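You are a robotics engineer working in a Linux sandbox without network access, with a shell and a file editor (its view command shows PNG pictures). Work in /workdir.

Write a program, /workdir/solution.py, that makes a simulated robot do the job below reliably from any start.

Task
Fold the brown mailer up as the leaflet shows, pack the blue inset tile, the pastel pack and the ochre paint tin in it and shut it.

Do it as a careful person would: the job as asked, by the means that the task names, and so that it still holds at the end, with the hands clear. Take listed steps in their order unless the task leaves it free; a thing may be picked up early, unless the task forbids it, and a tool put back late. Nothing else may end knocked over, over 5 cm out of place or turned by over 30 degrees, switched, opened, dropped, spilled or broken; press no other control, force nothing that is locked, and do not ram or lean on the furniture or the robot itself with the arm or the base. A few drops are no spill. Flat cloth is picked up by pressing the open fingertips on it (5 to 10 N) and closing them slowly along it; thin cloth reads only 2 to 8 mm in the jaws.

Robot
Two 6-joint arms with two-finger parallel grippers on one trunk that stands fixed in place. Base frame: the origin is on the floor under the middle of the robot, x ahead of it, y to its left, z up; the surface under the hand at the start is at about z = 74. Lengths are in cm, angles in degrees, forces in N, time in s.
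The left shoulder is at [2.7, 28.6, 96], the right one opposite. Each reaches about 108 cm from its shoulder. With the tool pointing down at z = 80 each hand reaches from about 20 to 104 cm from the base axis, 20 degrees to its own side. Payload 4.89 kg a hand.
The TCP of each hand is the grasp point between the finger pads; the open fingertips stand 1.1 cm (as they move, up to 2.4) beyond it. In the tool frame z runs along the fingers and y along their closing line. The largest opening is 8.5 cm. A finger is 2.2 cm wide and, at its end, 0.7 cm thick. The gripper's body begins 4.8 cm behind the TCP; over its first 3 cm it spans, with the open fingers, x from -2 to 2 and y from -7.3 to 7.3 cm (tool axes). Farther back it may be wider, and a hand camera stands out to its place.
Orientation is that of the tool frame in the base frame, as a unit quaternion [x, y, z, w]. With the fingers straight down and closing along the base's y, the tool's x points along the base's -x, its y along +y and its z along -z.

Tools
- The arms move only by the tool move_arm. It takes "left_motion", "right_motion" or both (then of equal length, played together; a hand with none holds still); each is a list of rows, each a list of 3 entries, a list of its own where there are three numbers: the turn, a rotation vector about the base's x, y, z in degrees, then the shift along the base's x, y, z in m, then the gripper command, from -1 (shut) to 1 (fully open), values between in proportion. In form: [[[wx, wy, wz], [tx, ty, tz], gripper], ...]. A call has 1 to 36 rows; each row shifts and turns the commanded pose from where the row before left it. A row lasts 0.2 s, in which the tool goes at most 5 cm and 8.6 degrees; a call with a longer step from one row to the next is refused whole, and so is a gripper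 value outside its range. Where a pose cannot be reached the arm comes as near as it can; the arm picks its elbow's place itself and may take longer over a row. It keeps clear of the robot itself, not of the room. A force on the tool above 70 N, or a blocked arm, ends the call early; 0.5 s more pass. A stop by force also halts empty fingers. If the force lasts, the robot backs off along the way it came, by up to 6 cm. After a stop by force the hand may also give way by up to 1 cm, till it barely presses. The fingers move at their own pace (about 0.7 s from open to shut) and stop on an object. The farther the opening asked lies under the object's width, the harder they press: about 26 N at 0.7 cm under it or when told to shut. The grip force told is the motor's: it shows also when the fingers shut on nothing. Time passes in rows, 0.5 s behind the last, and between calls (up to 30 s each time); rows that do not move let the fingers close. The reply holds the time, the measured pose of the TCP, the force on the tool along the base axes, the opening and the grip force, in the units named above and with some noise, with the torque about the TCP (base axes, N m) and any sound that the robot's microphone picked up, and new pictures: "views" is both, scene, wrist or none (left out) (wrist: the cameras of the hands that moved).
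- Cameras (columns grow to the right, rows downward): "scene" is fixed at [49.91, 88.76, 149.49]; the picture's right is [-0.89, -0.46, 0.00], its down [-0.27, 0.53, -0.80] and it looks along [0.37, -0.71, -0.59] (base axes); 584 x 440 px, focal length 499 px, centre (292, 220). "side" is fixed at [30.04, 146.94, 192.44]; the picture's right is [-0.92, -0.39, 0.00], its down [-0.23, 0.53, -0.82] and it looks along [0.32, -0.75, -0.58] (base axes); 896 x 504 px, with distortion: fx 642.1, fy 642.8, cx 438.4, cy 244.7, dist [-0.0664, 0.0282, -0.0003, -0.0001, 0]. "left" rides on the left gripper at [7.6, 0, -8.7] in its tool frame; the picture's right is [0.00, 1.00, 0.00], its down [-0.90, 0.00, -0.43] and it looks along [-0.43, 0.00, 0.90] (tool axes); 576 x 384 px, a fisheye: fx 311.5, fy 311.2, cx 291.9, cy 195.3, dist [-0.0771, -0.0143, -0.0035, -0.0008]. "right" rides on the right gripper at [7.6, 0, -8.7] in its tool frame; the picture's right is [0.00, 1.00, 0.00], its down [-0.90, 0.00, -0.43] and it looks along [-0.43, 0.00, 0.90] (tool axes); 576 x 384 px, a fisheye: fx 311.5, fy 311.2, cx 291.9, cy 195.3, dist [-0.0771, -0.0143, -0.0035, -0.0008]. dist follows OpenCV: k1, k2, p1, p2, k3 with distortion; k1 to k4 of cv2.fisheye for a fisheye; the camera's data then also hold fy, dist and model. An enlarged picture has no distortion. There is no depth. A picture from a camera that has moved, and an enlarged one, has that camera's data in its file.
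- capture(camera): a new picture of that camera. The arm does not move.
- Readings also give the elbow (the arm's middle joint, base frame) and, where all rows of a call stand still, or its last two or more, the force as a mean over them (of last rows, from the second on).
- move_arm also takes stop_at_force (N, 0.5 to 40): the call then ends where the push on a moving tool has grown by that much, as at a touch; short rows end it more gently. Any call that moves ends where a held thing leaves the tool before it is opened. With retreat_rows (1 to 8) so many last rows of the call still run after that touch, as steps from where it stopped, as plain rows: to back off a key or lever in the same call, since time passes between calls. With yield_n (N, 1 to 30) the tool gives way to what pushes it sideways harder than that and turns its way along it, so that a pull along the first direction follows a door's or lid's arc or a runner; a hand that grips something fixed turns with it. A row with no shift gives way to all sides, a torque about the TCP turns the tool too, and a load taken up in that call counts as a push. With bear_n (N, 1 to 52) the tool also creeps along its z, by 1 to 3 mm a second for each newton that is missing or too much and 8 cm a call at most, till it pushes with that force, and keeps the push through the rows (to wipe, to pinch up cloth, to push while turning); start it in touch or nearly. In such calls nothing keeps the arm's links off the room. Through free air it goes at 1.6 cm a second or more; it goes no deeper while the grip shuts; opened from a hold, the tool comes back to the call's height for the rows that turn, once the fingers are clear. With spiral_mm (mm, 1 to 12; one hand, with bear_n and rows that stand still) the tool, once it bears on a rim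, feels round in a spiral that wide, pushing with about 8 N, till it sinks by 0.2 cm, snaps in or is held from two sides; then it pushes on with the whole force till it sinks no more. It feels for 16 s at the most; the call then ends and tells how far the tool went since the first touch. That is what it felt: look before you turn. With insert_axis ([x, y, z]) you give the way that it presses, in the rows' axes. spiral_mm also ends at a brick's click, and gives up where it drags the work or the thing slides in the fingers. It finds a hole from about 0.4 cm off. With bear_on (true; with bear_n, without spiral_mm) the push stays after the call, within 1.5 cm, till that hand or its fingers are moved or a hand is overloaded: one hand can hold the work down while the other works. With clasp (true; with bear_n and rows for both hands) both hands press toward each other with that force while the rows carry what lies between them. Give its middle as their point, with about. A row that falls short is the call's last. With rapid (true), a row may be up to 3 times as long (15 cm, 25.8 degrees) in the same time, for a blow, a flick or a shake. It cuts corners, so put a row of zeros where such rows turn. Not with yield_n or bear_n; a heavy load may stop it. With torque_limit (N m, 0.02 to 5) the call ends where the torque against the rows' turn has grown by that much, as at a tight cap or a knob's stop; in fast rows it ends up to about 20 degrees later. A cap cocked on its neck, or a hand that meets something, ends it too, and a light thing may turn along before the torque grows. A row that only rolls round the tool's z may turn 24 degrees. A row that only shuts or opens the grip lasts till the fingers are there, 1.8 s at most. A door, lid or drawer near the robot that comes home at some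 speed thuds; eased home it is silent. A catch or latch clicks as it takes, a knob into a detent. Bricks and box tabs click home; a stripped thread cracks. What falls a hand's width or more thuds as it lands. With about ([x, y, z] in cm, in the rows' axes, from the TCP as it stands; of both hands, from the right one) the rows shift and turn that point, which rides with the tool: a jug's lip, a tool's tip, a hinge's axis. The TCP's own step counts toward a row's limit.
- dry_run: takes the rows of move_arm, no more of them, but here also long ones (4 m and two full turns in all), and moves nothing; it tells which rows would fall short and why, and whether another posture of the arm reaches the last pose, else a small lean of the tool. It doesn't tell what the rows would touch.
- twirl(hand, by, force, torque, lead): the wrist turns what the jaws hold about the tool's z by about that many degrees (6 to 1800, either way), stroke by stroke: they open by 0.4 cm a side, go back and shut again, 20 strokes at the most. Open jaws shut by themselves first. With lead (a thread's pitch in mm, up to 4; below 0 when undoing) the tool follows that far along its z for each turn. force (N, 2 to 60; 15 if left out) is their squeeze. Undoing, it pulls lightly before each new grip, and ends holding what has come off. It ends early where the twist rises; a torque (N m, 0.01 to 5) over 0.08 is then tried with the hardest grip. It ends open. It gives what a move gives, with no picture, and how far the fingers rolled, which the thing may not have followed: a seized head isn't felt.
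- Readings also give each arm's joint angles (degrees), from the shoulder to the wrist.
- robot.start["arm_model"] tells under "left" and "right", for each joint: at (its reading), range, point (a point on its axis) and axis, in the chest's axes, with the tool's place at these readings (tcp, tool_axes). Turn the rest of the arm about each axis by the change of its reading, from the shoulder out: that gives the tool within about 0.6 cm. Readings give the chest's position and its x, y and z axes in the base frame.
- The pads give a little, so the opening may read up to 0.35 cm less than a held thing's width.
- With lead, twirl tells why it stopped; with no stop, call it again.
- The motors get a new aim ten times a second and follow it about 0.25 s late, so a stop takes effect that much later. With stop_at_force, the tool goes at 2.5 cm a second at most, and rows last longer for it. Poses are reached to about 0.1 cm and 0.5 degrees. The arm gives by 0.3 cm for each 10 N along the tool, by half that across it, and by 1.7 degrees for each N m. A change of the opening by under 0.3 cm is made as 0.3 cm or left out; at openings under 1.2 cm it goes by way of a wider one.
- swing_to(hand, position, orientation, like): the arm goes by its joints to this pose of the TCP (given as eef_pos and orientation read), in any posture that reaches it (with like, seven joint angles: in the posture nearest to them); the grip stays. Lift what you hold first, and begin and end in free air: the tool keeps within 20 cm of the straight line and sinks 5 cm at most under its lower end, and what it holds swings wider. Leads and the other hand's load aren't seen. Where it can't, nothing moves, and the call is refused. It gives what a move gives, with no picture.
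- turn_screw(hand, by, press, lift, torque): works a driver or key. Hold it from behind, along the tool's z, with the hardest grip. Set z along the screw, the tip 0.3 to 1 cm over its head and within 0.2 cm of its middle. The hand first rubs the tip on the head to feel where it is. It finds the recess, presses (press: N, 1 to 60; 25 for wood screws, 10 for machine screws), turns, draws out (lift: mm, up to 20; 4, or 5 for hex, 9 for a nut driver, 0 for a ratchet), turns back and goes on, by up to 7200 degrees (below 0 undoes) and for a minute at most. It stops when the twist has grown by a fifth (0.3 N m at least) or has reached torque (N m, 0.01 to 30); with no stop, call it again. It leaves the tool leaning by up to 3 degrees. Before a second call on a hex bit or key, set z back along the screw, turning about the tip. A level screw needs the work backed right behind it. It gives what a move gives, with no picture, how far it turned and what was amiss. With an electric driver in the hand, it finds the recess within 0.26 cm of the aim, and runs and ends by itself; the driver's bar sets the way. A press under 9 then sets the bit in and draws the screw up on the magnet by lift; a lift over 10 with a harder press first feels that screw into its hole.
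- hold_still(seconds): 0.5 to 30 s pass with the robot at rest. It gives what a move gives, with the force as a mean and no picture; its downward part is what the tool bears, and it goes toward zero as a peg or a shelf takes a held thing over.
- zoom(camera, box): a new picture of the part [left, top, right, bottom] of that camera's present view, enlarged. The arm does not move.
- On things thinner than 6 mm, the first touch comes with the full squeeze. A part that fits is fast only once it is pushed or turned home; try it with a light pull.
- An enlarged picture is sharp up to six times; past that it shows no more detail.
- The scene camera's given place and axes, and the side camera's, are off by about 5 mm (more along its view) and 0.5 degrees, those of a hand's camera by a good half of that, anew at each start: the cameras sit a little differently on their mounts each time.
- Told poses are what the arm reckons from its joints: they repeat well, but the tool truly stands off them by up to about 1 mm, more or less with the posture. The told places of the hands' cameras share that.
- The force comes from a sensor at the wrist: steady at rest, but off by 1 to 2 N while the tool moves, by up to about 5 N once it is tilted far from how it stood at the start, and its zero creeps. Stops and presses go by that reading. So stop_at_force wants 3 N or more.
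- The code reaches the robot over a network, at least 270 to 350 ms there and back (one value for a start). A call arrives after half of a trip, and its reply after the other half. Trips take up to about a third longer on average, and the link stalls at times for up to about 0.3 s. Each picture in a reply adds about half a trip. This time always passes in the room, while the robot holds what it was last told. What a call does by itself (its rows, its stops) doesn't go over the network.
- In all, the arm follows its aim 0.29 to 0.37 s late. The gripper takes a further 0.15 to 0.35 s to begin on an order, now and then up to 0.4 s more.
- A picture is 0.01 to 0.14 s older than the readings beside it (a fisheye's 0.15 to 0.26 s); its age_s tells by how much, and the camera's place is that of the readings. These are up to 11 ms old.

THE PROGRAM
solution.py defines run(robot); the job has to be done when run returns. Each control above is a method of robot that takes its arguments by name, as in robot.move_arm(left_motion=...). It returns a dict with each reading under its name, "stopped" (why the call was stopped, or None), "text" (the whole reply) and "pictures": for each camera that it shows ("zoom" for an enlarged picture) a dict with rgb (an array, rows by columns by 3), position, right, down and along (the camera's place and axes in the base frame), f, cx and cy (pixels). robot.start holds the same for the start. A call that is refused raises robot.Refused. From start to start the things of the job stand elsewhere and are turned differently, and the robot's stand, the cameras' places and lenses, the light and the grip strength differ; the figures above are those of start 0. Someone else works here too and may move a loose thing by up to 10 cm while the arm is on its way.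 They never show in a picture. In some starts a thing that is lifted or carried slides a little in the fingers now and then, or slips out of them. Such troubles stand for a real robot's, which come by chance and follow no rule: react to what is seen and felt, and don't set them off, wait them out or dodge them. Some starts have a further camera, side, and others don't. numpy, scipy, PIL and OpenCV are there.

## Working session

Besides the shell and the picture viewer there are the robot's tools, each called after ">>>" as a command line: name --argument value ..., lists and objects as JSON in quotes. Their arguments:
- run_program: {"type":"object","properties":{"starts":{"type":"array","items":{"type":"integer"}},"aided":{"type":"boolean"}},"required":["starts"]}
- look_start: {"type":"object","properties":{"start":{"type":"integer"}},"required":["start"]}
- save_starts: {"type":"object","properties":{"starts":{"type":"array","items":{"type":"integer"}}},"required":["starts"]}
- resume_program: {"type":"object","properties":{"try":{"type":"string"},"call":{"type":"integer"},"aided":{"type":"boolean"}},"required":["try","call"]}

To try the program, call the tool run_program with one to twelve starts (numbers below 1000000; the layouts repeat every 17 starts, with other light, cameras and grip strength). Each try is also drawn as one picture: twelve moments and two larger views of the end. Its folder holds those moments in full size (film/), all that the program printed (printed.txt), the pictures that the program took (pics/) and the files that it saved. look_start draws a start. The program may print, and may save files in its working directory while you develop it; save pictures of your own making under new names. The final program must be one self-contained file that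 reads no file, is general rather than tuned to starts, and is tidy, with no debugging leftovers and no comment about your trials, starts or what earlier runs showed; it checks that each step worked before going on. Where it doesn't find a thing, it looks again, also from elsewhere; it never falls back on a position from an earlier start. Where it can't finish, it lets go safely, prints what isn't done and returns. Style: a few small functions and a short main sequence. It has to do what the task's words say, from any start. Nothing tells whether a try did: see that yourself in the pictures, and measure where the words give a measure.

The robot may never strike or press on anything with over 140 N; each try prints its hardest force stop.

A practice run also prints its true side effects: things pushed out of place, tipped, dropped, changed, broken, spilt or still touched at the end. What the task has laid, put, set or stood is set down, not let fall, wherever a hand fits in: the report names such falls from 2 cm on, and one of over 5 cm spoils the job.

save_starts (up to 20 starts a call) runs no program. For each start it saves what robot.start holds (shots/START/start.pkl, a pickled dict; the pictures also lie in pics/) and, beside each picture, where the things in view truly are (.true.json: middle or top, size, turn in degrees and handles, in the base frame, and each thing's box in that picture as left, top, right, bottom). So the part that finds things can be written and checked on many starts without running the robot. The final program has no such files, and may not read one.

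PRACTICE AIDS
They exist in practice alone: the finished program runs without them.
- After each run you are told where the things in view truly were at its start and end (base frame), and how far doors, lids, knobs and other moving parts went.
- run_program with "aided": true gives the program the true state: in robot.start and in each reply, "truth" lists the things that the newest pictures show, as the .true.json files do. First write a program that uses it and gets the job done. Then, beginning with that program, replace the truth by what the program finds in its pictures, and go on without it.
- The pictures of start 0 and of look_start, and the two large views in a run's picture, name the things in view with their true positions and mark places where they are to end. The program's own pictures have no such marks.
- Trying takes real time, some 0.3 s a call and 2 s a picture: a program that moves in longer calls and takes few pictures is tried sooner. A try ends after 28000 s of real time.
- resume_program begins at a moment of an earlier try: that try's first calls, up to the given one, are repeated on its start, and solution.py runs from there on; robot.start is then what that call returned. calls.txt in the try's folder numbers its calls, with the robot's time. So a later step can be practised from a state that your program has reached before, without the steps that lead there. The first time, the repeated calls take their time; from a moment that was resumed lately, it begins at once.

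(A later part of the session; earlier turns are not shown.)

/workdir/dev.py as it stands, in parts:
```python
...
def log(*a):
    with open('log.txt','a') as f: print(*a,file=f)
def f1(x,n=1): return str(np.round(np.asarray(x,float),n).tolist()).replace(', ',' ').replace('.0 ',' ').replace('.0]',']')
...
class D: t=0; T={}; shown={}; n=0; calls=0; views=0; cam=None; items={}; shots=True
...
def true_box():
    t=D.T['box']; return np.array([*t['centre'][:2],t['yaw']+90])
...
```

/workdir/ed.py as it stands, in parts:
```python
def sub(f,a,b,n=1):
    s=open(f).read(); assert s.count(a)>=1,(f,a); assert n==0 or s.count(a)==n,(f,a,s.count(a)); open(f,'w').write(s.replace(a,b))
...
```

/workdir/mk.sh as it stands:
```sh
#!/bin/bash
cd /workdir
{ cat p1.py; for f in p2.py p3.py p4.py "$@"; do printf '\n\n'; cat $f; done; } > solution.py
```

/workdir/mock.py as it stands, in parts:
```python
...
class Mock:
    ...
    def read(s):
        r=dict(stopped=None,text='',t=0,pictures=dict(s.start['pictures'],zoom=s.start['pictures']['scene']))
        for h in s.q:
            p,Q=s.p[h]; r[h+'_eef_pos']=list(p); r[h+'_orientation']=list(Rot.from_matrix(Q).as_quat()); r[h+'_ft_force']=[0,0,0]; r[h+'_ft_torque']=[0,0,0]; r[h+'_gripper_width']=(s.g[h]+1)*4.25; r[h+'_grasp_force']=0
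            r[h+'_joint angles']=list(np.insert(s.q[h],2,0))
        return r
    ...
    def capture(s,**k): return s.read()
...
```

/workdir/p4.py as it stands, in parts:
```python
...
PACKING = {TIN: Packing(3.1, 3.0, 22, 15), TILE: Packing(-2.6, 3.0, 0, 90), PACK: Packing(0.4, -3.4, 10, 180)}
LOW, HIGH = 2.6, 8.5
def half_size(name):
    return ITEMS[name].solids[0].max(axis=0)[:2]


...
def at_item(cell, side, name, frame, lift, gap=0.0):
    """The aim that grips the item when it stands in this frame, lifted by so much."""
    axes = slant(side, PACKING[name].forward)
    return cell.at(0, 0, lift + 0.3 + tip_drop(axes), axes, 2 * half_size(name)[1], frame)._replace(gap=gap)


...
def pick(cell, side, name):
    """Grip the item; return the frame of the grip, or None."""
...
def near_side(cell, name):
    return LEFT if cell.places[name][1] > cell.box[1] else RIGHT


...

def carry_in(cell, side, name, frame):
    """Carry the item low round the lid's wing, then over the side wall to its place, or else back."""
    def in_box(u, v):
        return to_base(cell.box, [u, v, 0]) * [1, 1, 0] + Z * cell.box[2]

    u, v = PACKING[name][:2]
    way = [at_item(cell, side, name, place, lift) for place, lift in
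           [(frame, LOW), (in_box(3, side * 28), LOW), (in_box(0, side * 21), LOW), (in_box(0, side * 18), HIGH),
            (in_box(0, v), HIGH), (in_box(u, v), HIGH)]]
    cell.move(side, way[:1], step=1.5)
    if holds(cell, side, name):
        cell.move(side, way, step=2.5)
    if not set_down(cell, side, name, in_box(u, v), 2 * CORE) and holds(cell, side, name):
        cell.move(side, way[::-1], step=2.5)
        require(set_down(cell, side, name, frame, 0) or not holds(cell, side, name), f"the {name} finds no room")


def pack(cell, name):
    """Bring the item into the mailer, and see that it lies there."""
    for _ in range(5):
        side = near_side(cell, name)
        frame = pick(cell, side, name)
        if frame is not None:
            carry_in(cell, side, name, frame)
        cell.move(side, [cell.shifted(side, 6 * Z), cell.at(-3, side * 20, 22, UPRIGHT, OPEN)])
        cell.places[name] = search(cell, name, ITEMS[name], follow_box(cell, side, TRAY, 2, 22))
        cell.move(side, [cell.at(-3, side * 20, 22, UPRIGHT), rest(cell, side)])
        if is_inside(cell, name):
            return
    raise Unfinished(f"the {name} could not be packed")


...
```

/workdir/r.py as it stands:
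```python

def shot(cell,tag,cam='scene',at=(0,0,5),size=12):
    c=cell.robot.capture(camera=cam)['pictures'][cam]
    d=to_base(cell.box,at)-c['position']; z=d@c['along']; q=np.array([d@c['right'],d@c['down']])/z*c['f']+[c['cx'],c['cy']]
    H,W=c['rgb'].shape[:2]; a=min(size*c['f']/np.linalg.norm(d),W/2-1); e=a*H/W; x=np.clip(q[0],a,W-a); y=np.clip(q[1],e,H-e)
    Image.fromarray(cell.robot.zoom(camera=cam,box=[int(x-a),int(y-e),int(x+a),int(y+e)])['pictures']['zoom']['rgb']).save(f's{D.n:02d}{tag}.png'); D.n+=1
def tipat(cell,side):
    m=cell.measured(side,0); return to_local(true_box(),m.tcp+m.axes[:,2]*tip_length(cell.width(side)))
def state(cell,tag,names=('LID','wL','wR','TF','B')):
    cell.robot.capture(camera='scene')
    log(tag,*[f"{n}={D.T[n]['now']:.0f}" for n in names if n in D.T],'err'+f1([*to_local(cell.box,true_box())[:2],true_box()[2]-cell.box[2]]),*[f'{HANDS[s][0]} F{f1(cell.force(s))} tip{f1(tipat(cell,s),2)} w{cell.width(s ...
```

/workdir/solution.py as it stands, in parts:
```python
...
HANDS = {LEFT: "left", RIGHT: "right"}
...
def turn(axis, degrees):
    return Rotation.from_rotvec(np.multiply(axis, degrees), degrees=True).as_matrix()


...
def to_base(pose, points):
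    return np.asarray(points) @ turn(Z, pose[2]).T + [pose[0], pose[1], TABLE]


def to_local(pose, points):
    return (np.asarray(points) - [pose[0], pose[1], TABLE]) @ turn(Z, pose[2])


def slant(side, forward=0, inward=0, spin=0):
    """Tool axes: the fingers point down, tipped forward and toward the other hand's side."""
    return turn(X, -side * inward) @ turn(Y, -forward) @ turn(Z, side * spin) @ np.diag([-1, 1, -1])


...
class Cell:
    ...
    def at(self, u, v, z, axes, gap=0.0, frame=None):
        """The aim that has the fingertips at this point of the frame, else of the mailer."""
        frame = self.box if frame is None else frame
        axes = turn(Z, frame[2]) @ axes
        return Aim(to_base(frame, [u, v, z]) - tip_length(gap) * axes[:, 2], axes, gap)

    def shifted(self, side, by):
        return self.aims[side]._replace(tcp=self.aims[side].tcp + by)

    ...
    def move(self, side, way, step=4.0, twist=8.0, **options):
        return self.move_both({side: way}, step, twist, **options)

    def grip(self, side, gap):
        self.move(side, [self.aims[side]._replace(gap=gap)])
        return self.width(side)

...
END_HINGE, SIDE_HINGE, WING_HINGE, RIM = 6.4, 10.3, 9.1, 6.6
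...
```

```bash
cd /workdir && cat p2.py
```

```text
# ---------------------------------------------------------------- seeing

# solids: convex parts in the thing's frame; colour: the channel that outweighs another, and by
# what share at the least and for certain; headings: those that the thing is looked for in;
# share: how much of the solids' outlines has to show.
Thing = namedtuple("Thing", "solids colour headings share", defaults=[0.5])


def prism(half_outline, height):
    """A solid that is symmetric about the u axis."""
    return np.array([(u, side * v, z) for u, v in half_outline for side in HANDS for z in (0, height)])


def block(length, width, height):
    return prism([(-length / 2, width / 2), (length / 2, width / 2)], height)


TABLE_COLOUR = np.array([102, 95, 86])
BROWN = (0, 2, 0.15, 0.25)
SIDE_FLAPS = [block(13.2, 33.4, 0.3), prism([(-6.2, 16.7), (-5.85, 23.5), (5.85, 23.5), (6.2, 16.7)], 0.3)]
END_WALLS = [prism([(end * 6.8, 16.05), (end * 11, 16.05), (end * 12.3, 13.7), (end * 12.7, 10)], 0.3)
             for end in (-1, 1)]
LID = [prism([(12.7, 9.1), (13.5, 10.8), (15.3, 12.6), (17.9, 14.55), (22.3, 14.55), (24.3, 9.1)], 0.3),
       prism([(24, 8.7), (28.8, 8.7), (30.4, 8.1), (31, 6.5)], 0.3)]
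BLANK = Thing(SIDE_FLAPS + END_WALLS + LID, BROWN, span(-60, 60, 4), 0.18)
FLAPS = Thing(SIDE_FLAPS, BROWN, span(-12, 12, 3), 0.18)
TRAY = Thing([block(13.2, 20.9, 6.55)], BROWN, span(-36, 36, 3))
ITEMS = {
    TIN: Thing([prism([(2.4 * cos(a), 2.4 * sin(a)) for a in span(15, 165, 30)], 1.7)], (1, 2, 0.33, 0.45), [0]),
    PACK: Thing([block(8, 4.2, 1.7)], (0, 1, 0.28, 0.40), span(-90, 80, 10)),
    TILE: Thing([block(5, 5, 1.6)], (2, 0, 0.15, 0.30), span(-40, 40, 10)),
}
CELL = 0.4
GRID = np.stack(np.meshgrid(np.arange(44, 112, CELL), np.arange(-62, 62, CELL), TABLE, indexing="ij"), -1)[:, :, 0]


def sample(view, image, points):
    """The image's values where the fisheye view shows these points; nan outside of it."""
    x, y, z = np.moveaxis((points - view.position) @ view.axes, -1, 0)
    lens, radius = view.lens, np.hypot(x, y) + 1e-9
    angle = np.arctan2(radius, z)
    scale = angle * np.polyval([*lens["dist"][::-1], 1], angle ** 2) / radius
    columns, rows = lens["f"] * scale * x + lens["cx"] - 0.5, lens["fy"] * scale * y + lens["cy"] - 0.5
    values = cv2.remap(image, columns.astype(np.float32), rows.astype(np.float32), cv2.INTER_LINEAR,
                       borderValue=np.nan)
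    return np.where(angle < 1.0, values, np.nan)


def shows(view, colour, points):
    """From 0 to 1, how well the view shows the colour at these points."""
    more, less, least, certain = colour
    a, b = view.rgb[..., more], view.rgb[..., less]
    return sample(view, np.clip(((a - b) / (a + b + 20) - least) / (certain - least), 0, 1), points)


def chart(views, colour, height):
    """Where the level at this height over the table shows the colour."""
    return np.nan_to_num(np.fmax.reduce([shows(view, colour, GRID + height * Z) for view in views]))


def balance(views, side):
    """The gains that give the table, on this hand's side of the blank, its usual colour."""
    beside = (abs(GRID[..., 0] - 77) < 14) & (abs(side * GRID[..., 1] - 43) < 11)
    seen = [[sample(view, view.rgb[..., channel], GRID)[beside] for view in views if view.side == side]
            for channel in range(3)]
    return np.float32(TABLE_COLOUR / np.nanmedian(seen, axis=(1, 2)))


def stencil(thing, heading):
    """Weights that are positive on the thing's footprint and negative around it."""
    radius = int(max(np.linalg.norm(solid, axis=1).max() for solid in thing.solids) / CELL) + 6
    inside = np.zeros((2 * radius + 1, 2 * radius + 1), np.float32)
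    for solid in thing.solids:
        corners = (solid @ turn(Z, heading).T)[:, 1::-1] / CELL + radius
        cv2.fillConvexPoly(inside, cv2.convexHull(np.round(corners).astype(np.int32)), 1)
    around = cv2.dilate(inside, np.ones((9, 9))) - inside
    return inside / inside.sum() - around / around.sum()


def best_match(views, thing, near, within):
    """The rough pose in which the thing's footprint best matches the views."""
    shown = chart(views, thing.colour, thing.solids[0][:, 2].max())
    if thing.colour != BROWN:
        shown = cv2.morphologyEx(shown, cv2.MORPH_CLOSE, cv2.getStructuringElement(cv2.MORPH_ELLIPSE, (11, 11)))
    allowed = np.linalg.norm(GRID[..., :2] - near[:2], axis=-1) < within
    scores = np.array([cv2.filter2D(shown, -1, stencil(thing, heading)) * allowed for heading in thing.headings])
    best = np.unravel_index(scores.argmax(), scores.shape)
    return np.array([*GRID[best[1:]][:2], thing.headings[best[0]]]), scores[best]


def outline(view, solids):
    """Points along the solids' outlines in this view, and the outward direction at each."""
    points, outward = [], []
    for solid in solids:
        rays = solid - view.position
        rays = rays[ConvexHull(rays[:, :2] / -rays[:, 2:]).vertices]
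        for a, b in zip(rays, np.roll(rays, -1, axis=0)):
            count, normal = int(np.linalg.norm(b - a) / 0.3), np.cross(a, b)
            points += [view.position + a + (b - a) * (k + 0.5) / count for k in range(count)]
            outward += [normal / np.linalg.norm(normal)] * count
    return np.array(points), np.array(outward)


def edges(view, thing, pose, reach):
    """Outline points, their outward directions, and how far out the picture's edge lies (or nan)."""
    points, outward = outline(view, [to_base(pose, solid) for solid in thing.solids])
    offsets = np.arange(-reach - 0.3, reach + 0.31, 0.03)
    tint = cv2.GaussianBlur(view.rgb[..., thing.colour[0]] - view.rgb[..., thing.colour[1]], (0, 0), 0.7)
    profiles = sample(view, tint, points[:, None] + outward[:, None] * offsets[:, None])
    profiles = np.maximum.accumulate(profiles[:, ::-1], axis=1)[:, ::-1]
    drops = np.nan_to_num(profiles[:, :-12] - profiles[:, 12:])
    best = drops.argmax(axis=1)
    found = (drops.max(axis=1) > 18) & (best > 0) & (best < drops.shape[1] - 1)
    return points, outward, np.where(found, offsets[best + 6], np.nan)


def refine(cell, views, thing, pose, calibrate=False):
    """Fit the pose, and with calibrate the cameras' mounts, to the edges in the views.

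    Returns the pose and the share of the outline that lies on an edge in the best view."""
    firmness = np.array([0.01, 0.01, 0.1] + ([0.3] * 3 + [20] * 3) * 2) * 3
    size = 15 if calibrate else 3
    for reach in (1.5, 1.0, 0.6, 0.4, 0.3, 0.3):
        rows, gaps, shares = [], [], []
        for view in map(cell.corrected, views):
            points, outward, gap = edges(view, thing, pose, reach)
            lever = np.cross(points - to_base(pose, BASE), outward)[:, 2:]
            mount = -np.hstack([outward @ view.axes, np.cross(points - view.position, outward) @ view.axes])
            rows += [np.hstack([outward[:, :2], lever] + [mount * (view.side == side) for side in HANDS])]
            gaps += [gap]
            shares += [np.mean(abs(gap) < 0.2)]
        rows, gaps = np.vstack(rows), np.concatenate(gaps)
        weights = np.nan_to_num(1 / np.hypot(1, gaps / (0.3 * reach)))
        known = np.concatenate([np.zeros(3), *cell.mounts.values()])
        change = np.linalg.lstsq(np.vstack([rows * weights[:, None], np.diag(firmness)])[:, :size],
                                 np.r_[np.nan_to_num(gaps) * weights, -firmness * known], rcond=None)[0]
        pose = pose + [change[0], change[1], np.degrees(change[2])]
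        for side, correction in zip(HANDS, change[3:].reshape(-1, 6)):
            cell.mounts[side] += correction
    return pose, max(shares)


def locate(cell, views, thing, near, within, calibrate=False):
    """The thing's pose, or None if the views don't show it that close to near."""
    pose, score = best_match([cell.corrected(view) for view in views], thing, near, within)
    if score < 0.15:
        return None
    pose, share = refine(cell, views, thing, pose, calibrate)
    return pose if share > thing.share else None


def table_edge(views):
    """The x at which the brown floor gives way to the grey table."""
    profile = chart(views, BROWN, 0)[:70, abs(GRID[0, :, 1]) < 45].mean(axis=1)
    drops = profile[:-3] - profile[3:]
    require(drops.max() > 0.2, "the table's edge is not to be seen")
    return GRID[drops.argmax(), 0, 0] + 1.5 * CELL


def bare_table(views):
    """Where some view shows grey, and nothing brown or red lies within 4 cm."""
    brown = np.nan_to_num(np.fmin.reduce([shows(view, BROWN, GRID) for view in views]), nan=1)
    return cv2.dilate(cv2.blur(brown, (5, 5)), np.ones((21, 21))) < 0.6
```

```bash
cd /workdir && cat p3.py
```

```text
# ---------------------------------------------------------------- folding the tray

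END_HINGE, SIDE_HINGE, WING_HINGE, RIM = 6.4, 10.3, 9.1, 6.6
CORE = 0.15
UPRIGHT = slant(LEFT)


def pushing(cell, point, push, axes):
    """The aim with the shut fingertips behind the card at this point, to push it that way."""
    x, y, z = axes.T @ push
    depth = CORE + 1.1 * abs(x) + max(0.65 * abs(y), 1.25 * abs(y) - 0.6 * z)
    return cell.at(*(point - depth * push), axes)


def rest(cell, side):
    return cell.at(-3, side * 29, 16, UPRIGHT)


def press_floor(cell, u, v, axes, depth):
    """Hold the blank down with the left fingertips."""
    touching = 2 * CORE + tip_drop(axes)
    cell.move(LEFT, [cell.at(u, v, touching + 0.5, axes)])
    cell.move(LEFT, [cell.at(u, v, touching - depth, axes)], step=0.4)
    require(cell.force(LEFT)[2] > 5, "the blank is not held down")


def set_crease(cell, side, seconds, way_back):
    """Hold the card bent until its crease has set, and back off; return how hard it pushed."""
    cell.wait(seconds)
    loaded = cell.force(side)
    cell.move(side, way_back, step=2)
    cell.wait(1)
    return np.linalg.norm(loaded - cell.force(side))


def drag(cell, goal):
    """Slide the blank toward the goal under both hands' fingertips; it follows about half way."""
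    def over_flaps(z):
        return {side: [cell.at(0, side * 19.5, z, turn(Z, -cell.box[2]) @ UPRIGHT)] for side in HANDS}

    spots = [[0, side * 19.5, 0] for side in HANDS]
    strokes = to_base(goal, spots) - to_base(cell.box, spots)
    strokes *= min(1.7, 10 / np.linalg.norm(strokes, axis=1).max())
    cell.move_both(over_flaps(4))
    if cell.move_both(over_flaps(0.7), step=0.5, stop_at_force=10):
        cell.move_both({side: [cell.aims[side]] * 3 for side in HANDS}, bear_n=7)
        cell.move_both({side: [cell.shifted(side, by)] for side, by in zip(HANDS, strokes)}, step=1.5, bear_n=7)
    cell.move_both({side: [cell.shifted(side, 6 * Z)] for side in HANDS})


def lifting(cell, hinge, v, radius, overlap, angles):
    """Aims that raise what lies before a hinge on the side of the right fingers."""
    axes = slant(RIGHT, 33)
    offset = [hinge, v, CORE] + overlap * axes[:, 2] + 1.1 * axes[:, 0]
    return [cell.at(*(offset + turn(Y, a) @ [-radius, 0, -CORE]), axes) for a in angles]


def raise_lid_part(cell):
    """Bend the blank at the back wall's foot and press its floor down, so that the lid lifts."""
    below = slant(RIGHT, 33)
    cell.move_both({LEFT: [cell.at(10, 3, 6, UPRIGHT)], RIGHT: [cell.at(-16, -4, z, below) for z in (6, -2.5)]})
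    press_floor(cell, 10, 3, UPRIGHT, 0.75)
    way = lifting(cell, END_HINGE, -4, 19.1, 2, span(-3.5, 52, 5))
    cell.move(RIGHT, way, step=2)
    felt = set_crease(cell, RIGHT, 3, way[:3:-1])
    cell.move(RIGHT, [cell.at(-17, -8, 6, below), cell.at(-10, -24, 16, UPRIGHT)], step=3)
    require(felt > 0.4, "the blank was not lifted")

    def on_floor(angle):
        axes = slant(LEFT, np.interp(angle, [5, 30], [70, 45]))
        return cell.at(END_HINGE - 11.3 * cos(angle), -4, 11.3 * sin(angle) + 2 * CORE + tip_drop(axes), axes)

    cell.move(LEFT, [cell.at(10, 3, 10, UPRIGHT), cell.at(2, -1, 13, slant(LEFT, 30)), on_floor(42)])
    cell.move(LEFT, [on_floor(angle) for angle in span(42, 3)], step=1.5)
    press_floor(cell, -4.9, -4, slant(LEFT, 70), 1.0)


def fold_back_wall(cell):
    """Bend the back wall far over the floor; it springs back to upright."""
    def behind(angle):
        radius = np.interp(angle, [100, 128, 140], [14.5, 8.5, 7.3])
        v = np.interp(angle, [100, 125, 140], [-12.3, -9.3, -6.5])
        point = [END_HINGE, v, CORE] + turn(Y, -angle) @ [radius, 0, -1.3 - 1.3 * max(0, cos(angle))]
        return cell.at(*point, slant(RIGHT, 0, np.interp(angle, [128, 146], [58, 30]), 90))

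    axes = slant(RIGHT, 0, 58, 90)
    cell.move(RIGHT, [cell.at(14, -22, 12, axes), cell.at(21, -19, 4, axes), *map(behind, span(20, 140, 6))], step=2)
    cell.move(RIGHT, [behind(angle) for angle in span(140, 158, 4)], step=1)
    felt = set_crease(cell, RIGHT, 8, [behind(angle) for angle in span(158, 78, 6)])
    cell.move(RIGHT, [cell.at(15, -22, 13, axes)], step=2)
    require(felt > 2, "the back wall was not folded")


def fold_front_wall(cell):
    holding, below = slant(LEFT, 14, 20), slant(RIGHT, 33)
    cell.move_both({LEFT: [cell.at(-5, -4, 4, slant(LEFT, 65)), cell.at(2.2, 2.5, 4, holding)],
                    RIGHT: [cell.at(-4, -26, 14, UPRIGHT), cell.at(-16, -18, 8, below)]})
    press_floor(cell, 2.2, 2.5, holding, 1.0)
    cell.move(RIGHT, [cell.at(-16, -4.5, z, below) for z in (2, -2.5)])
    over = lifting(cell, -END_HINGE, -4.5, 4.6, 0, span(50, 142))
    cell.move(RIGHT, lifting(cell, -END_HINGE, -4.5, 6.3, 2, span(-10, 48)) + over, step=1)
    require(set_crease(cell, RIGHT, 5, over[:0:-1]) > 2, "the front wall was not folded")


def fold_ear(cell, side, end):
    """Bend an ear of the back wall (end 1) or of the front wall (end -1) inward; True if it was felt."""
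    up = turn(Y, 4 if end > 0 else -10) @ Z
    pivot, way = [end * END_HINGE, side * 10, CORE] + 2.2 * up, []
    for angle in span(-54 if end > 0 else -25, 155, 11):
        along = turn(up, end * side * angle) @ (side * Y)
        axes = slant(side, 5, 35) if end < 0 else \
            slant(side, np.interp(angle, [0, 70], [0, 17]), np.interp(angle, [50, 120], [52, 40]))
        way.append(pushing(cell, pivot + 4.2 * along, end * side * np.cross(up, along), axes))
    outside = slant(side, 5, 45)
    cell.move(side, [cell.at(0, side * 22, 8, outside), cell.at(0.5 + end * 12, side * 21, 7, outside)])
    if end > 0:
        cell.move(side, [cell.at(12.5, side * 13.5, 3.5, slant(side, 0, 52))])
    cell.move(side, way[:1])
    cell.move(side, way, step=1.5)
    felt = set_crease(cell, side, 5, way[:-9:-1])
    cell.move(side, way[-9:-11:-1] + [cell.at(0, side * 22, 8, outside)], step=2)
    return felt > 0.3


def fold_ears(cell, side):
    for end in (1, -1):
        require(any(fold_ear(cell, side, end) for _ in range(2)), f"a {HANDS[side]} ear was not folded")


def turn_wing(cell, side, far, settled):
    """Grip the lid's wing, set the back wall upright by it, and bend it so far that it keeps the settled angle."""
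    def at_wing(angle, gap=0.0, radius=2.0, back=0.0):
        swing = turn(Z, side * angle)
        point = [END_HINGE + back, side * WING_HINGE, 13.3] + side * radius * swing[:, 1]
        return cell.at(*point, swing @ slant(side, 0, 65, -90), gap)

    cell.move(side, [rest(cell, side), at_wing(0, 6.5, 11, 1), at_wing(0, 6.5, 2.6, 1)])
    require(0.1 < cell.pinch(side) < 0.6, f"the {HANDS[side]} wing is not in the grip")
    cell.move(side, [at_wing(angle) for angle in span(0, far, 5)], step=1.5)
    cell.wait(4)
    cell.move(side, [at_wing(angle) for angle in span(far, settled, 5)], step=2)
    cell.move(side, [at_wing(settled, 3)])
    cell.move(side, [at_wing(settled, 3, 9), at_wing(0, 3, 11)], step=2)


def hold_front_wall(cell):
    """Hand the mailer over from the left fingertips to the right hand's grip."""
    axes = slant(RIGHT, 0, 0, -90)
    cell.move(RIGHT, [cell.at(*point, axes, 6) for point in
                      [(-7, -12, 13), (-7, -5.5, 10), (-7, -5.5, 3.3), (-END_HINGE, -5.5, 3.3)]])
    cell.grip(RIGHT, 0)
    cell.move(RIGHT, [cell.shifted(RIGHT, -0.15 * Z)])
    require(0.1 < cell.width(RIGHT) < 0.6, "the front wall is not standing")
    cell.move(LEFT, [cell.at(1, 3, 9, slant(LEFT, 14, 20)), cell.at(0, 18, 11, slant(LEFT, 5, 30))])


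def hold_side_wall(cell, side, u=0.0, forward=0.0):
    axes = slant(side, forward)
    cell.move(side, [cell.at(*point, axes, 3.8) for point in
                     [(u - 1, side * 13, 12), (u, side * 9.95, 8), (u, side * 9.95, 3.3)]])
    require(0.6 < cell.pinch(side) < 1.3, f"the {HANDS[side]} wall is not a double wall")


def let_go(cell, side):
    cell.grip(side, 3)
    cell.move(side, [cell.shifted(side, -9 * cell.aims[side].axes[:, 2]), rest(cell, side)])


def at_side(cell, side, inward, z, lean, gap=0.0):
    """The aim with the inner finger's tip this far inward of the side wall's foot."""
    axes = slant(side, 0, lean)
    return cell.at(*([0, side * (SIDE_HINGE - inward), z] + side * axes[:, 1] * gap / 2), axes, gap)


def raise_side(cell, side):
    """Tip the mailer to get a finger under the side flap, then bring the flap up and over."""
    def carrying(angle):
        along = np.array([-cos(angle), sin(angle)])
        point = 13.2 * along + 1.8 * np.array([sin(42), -cos(42)]) if angle < 48 else 11.4 * along
        return at_side(cell, side, *(point + [-1.3 * cos(42), CORE - 1.3 * sin(42)]), 42)

    def over(angle, lean, gap):
        return at_side(cell, side, 5.1 * sin(angle) - 0.4 * cos(angle), 6.45 + 5.1 * cos(angle) + 0.3 * sin(angle),
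                       lean, gap)

    level, foot = cell.aims[-side], to_base(cell.box, [0, -side * SIDE_HINGE, 0])
    tip = turn(turn(Z, cell.box[2]) @ X, side * 11)
    tipped = Aim(foot + tip @ (level.tcp - foot), tip @ level.axes, 0)
    cell.move_both({-side: [tipped], side: [at_side(cell, side, -17, 8, 42), at_side(cell, side, -16.5, 1.6, 42)]},
                   step=3, twist=3)
    cell.move(side, [at_side(cell, side, -11.9, 1.6, 42)], step=2)
    cell.move(-side, [level], twist=3)
    cell.move(side, [carrying(angle) for angle in span(19, 70)], step=1.5)
    cell.move(side, [over(angle, np.interp(angle, [10, 50], [42, 35]), 0) for angle in span(10, 50)], step=1)
    cell.move(side, [over(50, 35, gap) for gap in np.linspace(0, 7, 13)])
    cell.move(side, [over(angle, np.interp(angle, [50, 90], [35, 28]), 7) for angle in span(50, 90)], step=1)


def roll_side(cell, side):
    """Squeeze the inner wall down over the ears, and press it until its tabs click."""
    def squeezing(angle):
        radius, lean = np.interp(angle, [0, 30, 72, 90], [4.5, 5.2, 5.4, 4.7]), np.interp(angle, [0, 40], [28, 0])
        inward = 0.7 + radius * cos(angle) + CORE * sin(angle)
        gap = (inward + np.interp(angle, [0, 40, 90], [1, 0.35, 0.15])) / cos(lean)
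        return at_side(cell, side, inward, 6.35 - radius * sin(angle) + CORE * cos(angle), lean, gap)

    clicks = cell.clicks
    for start, end in ((0, 40), (40, 70), (70, 80), (80, 90)):
        cell.move(side, [squeezing(angle) for angle in span(start, end, 4)], step=0.7)
    require(cell.pinch(side) < 1.3, f"the {HANDS[side]} inner wall did not go down")
    cell.grip(side, 3.4)
    cell.move(side, [cell.shifted(side, 8 * Z)])
    cell.grip(side, 0)
    cell.move(side, [cell.at(0, side * 9.8, z, UPRIGHT) for z in (9, 7.3)])
    cell.move(side, [cell.at(0, side * 9.8, 5.7, UPRIGHT)], step=0.2)
    cell.wait(1)
    cell.move(side, [cell.at(0, side * 9.8, 9, UPRIGHT)])
    require(cell.clicks > clicks, f"the {HANDS[side]} wall's tabs did not click")


def fold_side(cell, side):
    """Bend the wing back out of the side flap's way, and roll that flap into a double wall."""
    turn_wing(cell, side, -30, -12)
    cell.move(side, [rest(cell, side)])
    raise_side(cell, side)
    roll_side(cell, side)


# ---------------------------------------------------------------- shutting

LID_HINGE = np.array([END_HINGE, 0, RIM - CORE])


def squeeze_wing(cell, side):
    """Squeeze the bent wing toward the lid between the fingers; True if it went all the way."""
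    def at_wing(angle):
        swing = turn(Z, -side * np.interp(angle, [55, 90, 130], [35, 25, 0]))
        axes, across = swing @ slant(side, 0, 70, -90), swing[:, 0]
        along = turn(Z, side * angle) @ (side * Y)
        push = side * np.cross(Z, along)
        gap = (4 * sin(angle) + np.interp(angle, [55, 90, 130], [1.3, 0.9, 0.35])) / across[0]
        depth = CORE + 1.1 * abs(axes[:, 0] @ push) + 0.9 * max(0, -across @ push)
        return cell.at(*([END_HINGE, side * WING_HINGE, 12] + 4 * along - depth * push + across * gap / 2), axes, gap)

    outside = cell.at(6, side * 19, 12, slant(side, 0, 65, -90), 4)
    cell.move(side, [outside, at_wing(35)])
    cell.move(side, [at_wing(angle) for angle in span(35, 90, 5)], step=1)
    cell.move(side, [at_wing(angle) for angle in span(90, 157, 4)], step=1)
    cell.wait(7)
    squeezed = cell.width(side) < cell.aims[side].gap + 0.6
    cell.move(side, [at_wing(angle) for angle in span(157, 75, 6)] + [outside], step=2)
    return squeezed


def fold_wing(cell, side):
    turn_wing(cell, side, 100, 56)
    require(any(squeeze_wing(cell, side) for _ in range(3)), f"the {HANDS[side]} wing was not folded")
    cell.move(side, [rest(cell, side)])


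def pinning(cell, height):
    """The left fingers lying on the left wall's rim, out of the lid's way."""
    axes = turn(Z, 15) @ slant(LEFT, 0, 78, 90)
    return cell.at(*([0, SIDE_HINGE, RIM + height] + 1.1 * axes[:, 0]), axes)


def pin_rim(cell):
    cell.move(LEFT, [cell.at(-2, 18, 11, slant(LEFT, 15, 70, 90)), pinning(cell, 2), pinning(cell, 0.4)])
    cell.move(LEFT, [pinning(cell, -0.9)], step=0.4)
    cell.move(LEFT, [cell.shifted(LEFT, -0.15 * Y)])
    require(cell.force(LEFT)[2] > 8, "the mailer is not held down")


def flap_point(lid, flap, v, radius):
    return LID_HINGE + v * Y + turn(Y, -lid) @ (12.4 * Z + turn(Y, -flap) @ (radius * Z))


def crease_flap(cell):
    """Grip the tuck flap and bend it inward, leaning the lid back meanwhile."""
    def at_flap(angle, gap=0.0, radius=2.2):
        lid = np.interp(angle, [68, 116], [0, -32])
        axes = turn(Y, -lid - angle) @ slant(RIGHT, 0, 28, -90)
        return cell.at(*flap_point(lid, angle, 1, radius), axes, gap)

    cell.move(RIGHT, [cell.at(-4, -22, 28, UPRIGHT), at_flap(0, 6, 9), at_flap(0, 6, 2.9)])
    require(0.1 < cell.pinch(RIGHT) < 0.6, "the tuck flap is not in the grip")
    cell.move(RIGHT, [at_flap(angle) for angle in span(0, 116, 5)], step=2)
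    cell.wait(7)
    cell.move(RIGHT, [at_flap(angle) for angle in span(116, 68, 5)], step=2)
    cell.move(RIGHT, [at_flap(68, 3)])
    cell.move(RIGHT, [at_flap(68, 3, 9)], step=2)


def lower_lid(cell):
    """Bend the lid down until its wings are inside; it springs back half way."""
    def on_lid(angle):
        return pushing(cell, LID_HINGE + turn(Y, -angle) @ [0, 2, 10.7], turn(Y, -angle) @ -X, slant(RIGHT, -4))

    cell.move(RIGHT, [cell.at(0, 0, 28, slant(RIGHT, 30, 0, -45)), cell.at(10.5, 2, 23, UPRIGHT), on_lid(-14)])
    free = cell.move(RIGHT, [on_lid(angle) for angle in span(-14, 76, 5)], step=1.5, stop_at_force=12)
    require(free, "the lid's wings do not go in")
    cell.wait(1)
    cell.move(RIGHT, [on_lid(angle) for angle in span(76, 35)], step=2)


def tuck_flap(cell):
    """With one fingertip on the lid, steer the flap in behind the front wall by the other, and press the lid down."""
    def astride(lid, forward, gap):
        on_lid = LID_HINGE + turn(Y, -lid) @ [CORE, 4.5, 9.1]
        return cell.at(*(on_lid - turn(Y, -forward) @ X * gap / 2), slant(RIGHT, forward, 0, -90), gap)

    stages = [(34, -15, 5.6), (48, -5, 5.1), (52, 26, 2.8), (70, 38, 3.1), (73, 22, 6)]
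    cell.move(RIGHT, [cell.at(0, 4.5, 24, slant(RIGHT, 0, 0, -90), 5.6), astride(*stages[0])], step=2)
    for start, end in zip(stages, stages[1:]):
        cell.move(RIGHT, [astride(*stage) for stage in np.linspace(start, end, 9)], step=1)
    cell.move(RIGHT, [astride(lid, 28, 6) for lid in span(76, 94, 2)], stop_at_force=14)
    cell.wait(6)
    cell.move(RIGHT, [cell.shifted(RIGHT, 3 * Z)], step=0.5)
    cell.move(RIGHT, [cell.shifted(RIGHT, 12 * Z), rest(cell, RIGHT)])


def is_shut(cell):
    """Take the left hand off the rim, and look across the lid for card that stands above it."""
    cell.move(LEFT, [pinning(cell, 3), cell.at(-2, 17, 10, turn(Z, 10) @ slant(LEFT, 0, 70, 90))])
    cell.wait(3)
    view = cell.corrected(cell.view(LEFT))
    on_lid, over_lid = (to_base(cell.box, [[[u, v, z] for u in span(-5, 5, 0.3)]])
                        for v, z in ((-6, RIM), (-SIDE_HINGE, RIM + 0.8)))
    return shows(view, BROWN, on_lid).mean() > 0.8 and shows(view, BROWN, over_lid).mean() < 0.15
```

```bash
cd /workdir && cat ed.py logs.sh sm.py && python3 - <<'E'
from ed import *
sub('p4.py','''def carry_in(cell, side, name, frame):''','''def is_hemmed_in(cell, name):
    """Whether the item lies so near the mailer that the open hand has no room."""
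    return abs(to_local(cell.box, cell.places[name])[1]) < 22


def draw_out(cell, side, name):
    """Slide the item away from the mailer under the shut fingertips."""
    axes = slant(side, 0, 40, -90)
    u, v, _ = to_local(cell.box, cell.places[name])
    v = side * max(abs(v) - 0.8, SIDE_HINGE + 1.7)
    cell.move(side, [cell.at(u, side * 26, 11, axes), cell.at(u, v, 6, axes)], step=2)
    if not cell.move(side, [cell.at(u, v, 1.5, axes)], step=0.5, stop_at_force=4):
        stroke = turn(Z, cell.box[2]) @ [0, side * 25 - v, 0]
        cell.move(side, [cell.shifted(side, by - 0.3 * Z) for by in (0, stroke)], step=1)
    cell.move(side, [cell.at(u, side * 26, 11, axes)], step=2)


def carry_in(cell, side, name, frame):''')
sub('p4.py','''    for _ in range(5):
        side = near_side(cell, name)
        frame = pick(cell, side, name)
        if frame is not None:
            carry_in(cell, side, name, frame)
''','''    for _ in range(8):
        side = near_side(cell, name)
        if is_hemmed_in(cell, name):
            draw_out(cell, side, name)
        elif (frame := pick(cell, side, name)) is not None:
            carry_in(cell, side, name, frame)
''')
E
cat > t3.py <<'E'
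D.shots=False; D.dropped=set()
_ci=carry_in
def carry_in(cell,side,name,frame):
    if name in D.dropped: return _ci(cell,side,name,frame)
    D.dropped.add(name)
    rng=np.random.default_rng(int(abs(frame[0]*1000+frame[1]*77))%100000)
    v=rng.uniform(*DROP)
    def in_box(u, v): return to_base(cell.box, [u, v, 0]) * [1, 1, 0] + Z * cell.box[2]
    way=[at_item(cell,side,name,p,l) for p,l in [(frame,LOW),(in_box(3,side*28),LOW),(in_box(0,side*21),LOW),(in_box(0,side*18),HIGH),(in_box(0,side*v),HIGH)]]
    cell.move(side,way[:1],step=1.5); cell.move(side,way,step=2.5)
    cell.grip(side,2*half_size(name)[1]+0.4); cell.grip(side,0)
    cell.move(side,[at_item(cell,side,name,in_box(*PACKING[name][:2]),HIGH)])
    cell.robot.capture(camera='scene'); log('DROP',name,'v',round(v,1),tin(name))
def tin(name):
    t=D.T.get(name)
    return t and f1(to_local(true_box(),t['centre']))+f" tilt{t.get('tilt')} yaw{t.get('yaw')}"
_do=draw_out
def draw_out(cell,side,name):
    log(D.calls,'draw',name,'thinks',f1(to_local(cell.box,cell.places[name])[:2]),'true',tin(name))
    _do(cell,side,name); cell.robot.capture(camera=HANDS[side]); cell.robot.capture(camera='scene'); log('   ->',tin(name),'box',f1(true_box()))
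DROP=(11,16)
E
./mk.sh dev.py r.py t3.py; python3 -c "import ast;ast.parse(open('solution.py').read())"; python3 --version
```

```text
def sub(f,a,b,n=1):
    s=open(f).read(); assert s.count(a)>=1,(f,a); assert n==0 or s.count(a)==n,(f,a,s.count(a)); open(f,'w').write(s.replace(a,b))
def fn(f,name,new):
    """replace top-level def"""
    import re
    s=open(f).read(); m=re.search(r'^def '+name+r'\(.*?(?=^\S|\Z)',s,re.S|re.M); assert m,name
    i=m.start(); j=s.index('\n',i)
    k=re.search(r'^(?=[^\s)])',s[j+1:],re.M); e=j+1+k.start() if k else len(s)
    open(f,'w').write(s[:i]+(new.strip('\n')+('\n\n\n' if k else '\n') if new.strip() else '')+s[e:])
#!/bin/bash
cd /workdir; n=${1:-$(ls -d runs/* | tail -1 | cut -c6-8)}; for d in runs/${n}_*; do echo "== $d"; cat $d/log.txt; grep -A12 Traceback $d/printed.txt; done
import sys,glob,re,os
n=sys.argv[1] if sys.argv[1:] else sorted(glob.glob('/workdir/runs/*'))[-1].split('/')[-1][:3]
for d in sorted(glob.glob(f'/workdir/runs/{n}_*'),key=lambda d:int(d.split('start')[1])):
    if not os.path.exists(d+'/log.txt'): print(d,'no log'); continue
    L=open(d+'/log.txt').read().split('\n'); o=[]; x=[]; worst=0
    for l in L:
        w=l.split()
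        if not w: continue
        if w[0].startswith('!'):
            if 'click, click' in l or 'as much as was asked' in l or ('left the tool' in l and 'roll' in next((m for m in L[L.index(l):] if m[:1].isdigit()),'')): continue
            x.append(l.strip()[:100]); continue
        if w[0]=='FAIL': x.append(l); continue
        if w[0]=='box': o.append('t'+w[-1]); continue
        if '^' in l: o+=w; continue
        t=w[1] if len(w)>1 else ''
        if t=='pin_rim': o+=re.findall(r'err\[[^\]]*\]',l)
        if t=='drag': o.append('d'); continue
        f=re.search(r'felt(\S+)',l)
        if f: o.append('f'+f[1])
        keep={'right_back_wall':['B'],'turn_wingR':['wR','B'],'turn_wingL':['wL','B'],'raise_sideL':['B','wL'],'raise_sideR':['B','wR'],'squeeze_wingR':['wR'],'squeeze_wingL':['wL'],'is_shut':['LID'],'crease_flap':['TF'],'lower_lid':['LID'],'tuck_flap':['LID','TF'],'fold_earR':['eBR','eFR'],'fold_earL':['eBL','eFL'],'fold_back_wall':['B']}.get(t,[])
        o+=[a for a in w if a.split('=')[0] in keep]
        if t.startswith('set_down'): o+=re.findall(r'(?:tin|pack|tile)in\[[^\]]*\]',l)[:1] or ['park']
        for m in re.finditer(r'(tin|pack|tile)\S*\[[^\]]*\]e\[(\S+) (\S+)\]',l):
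            if max(abs(float(m[2])),abs(float(m[3])))>0.55: x.append(f'{w[0]} {t} {m[0]}')
        e=re.search(r'err\[(\S+) (\S+) (\S+)\]',l)
        if e and not t.startswith(('drag','set_downX')) and (max(abs(float(e[1])),abs(float(e[2])))>0.55 or abs(float(e[3]))>2.5): x.append(f'{w[0]} {t} {e[0]}')
    print(d.split('_')[-1],' '.join(o).replace('d d','dd').replace('d d','dd'))
    for l in x[:14]: print('     ',l)
    p=open(d+'/printed.txt').read()
    if 'Traceback' in p: print(p[-600:])
Python 3.13.15
```

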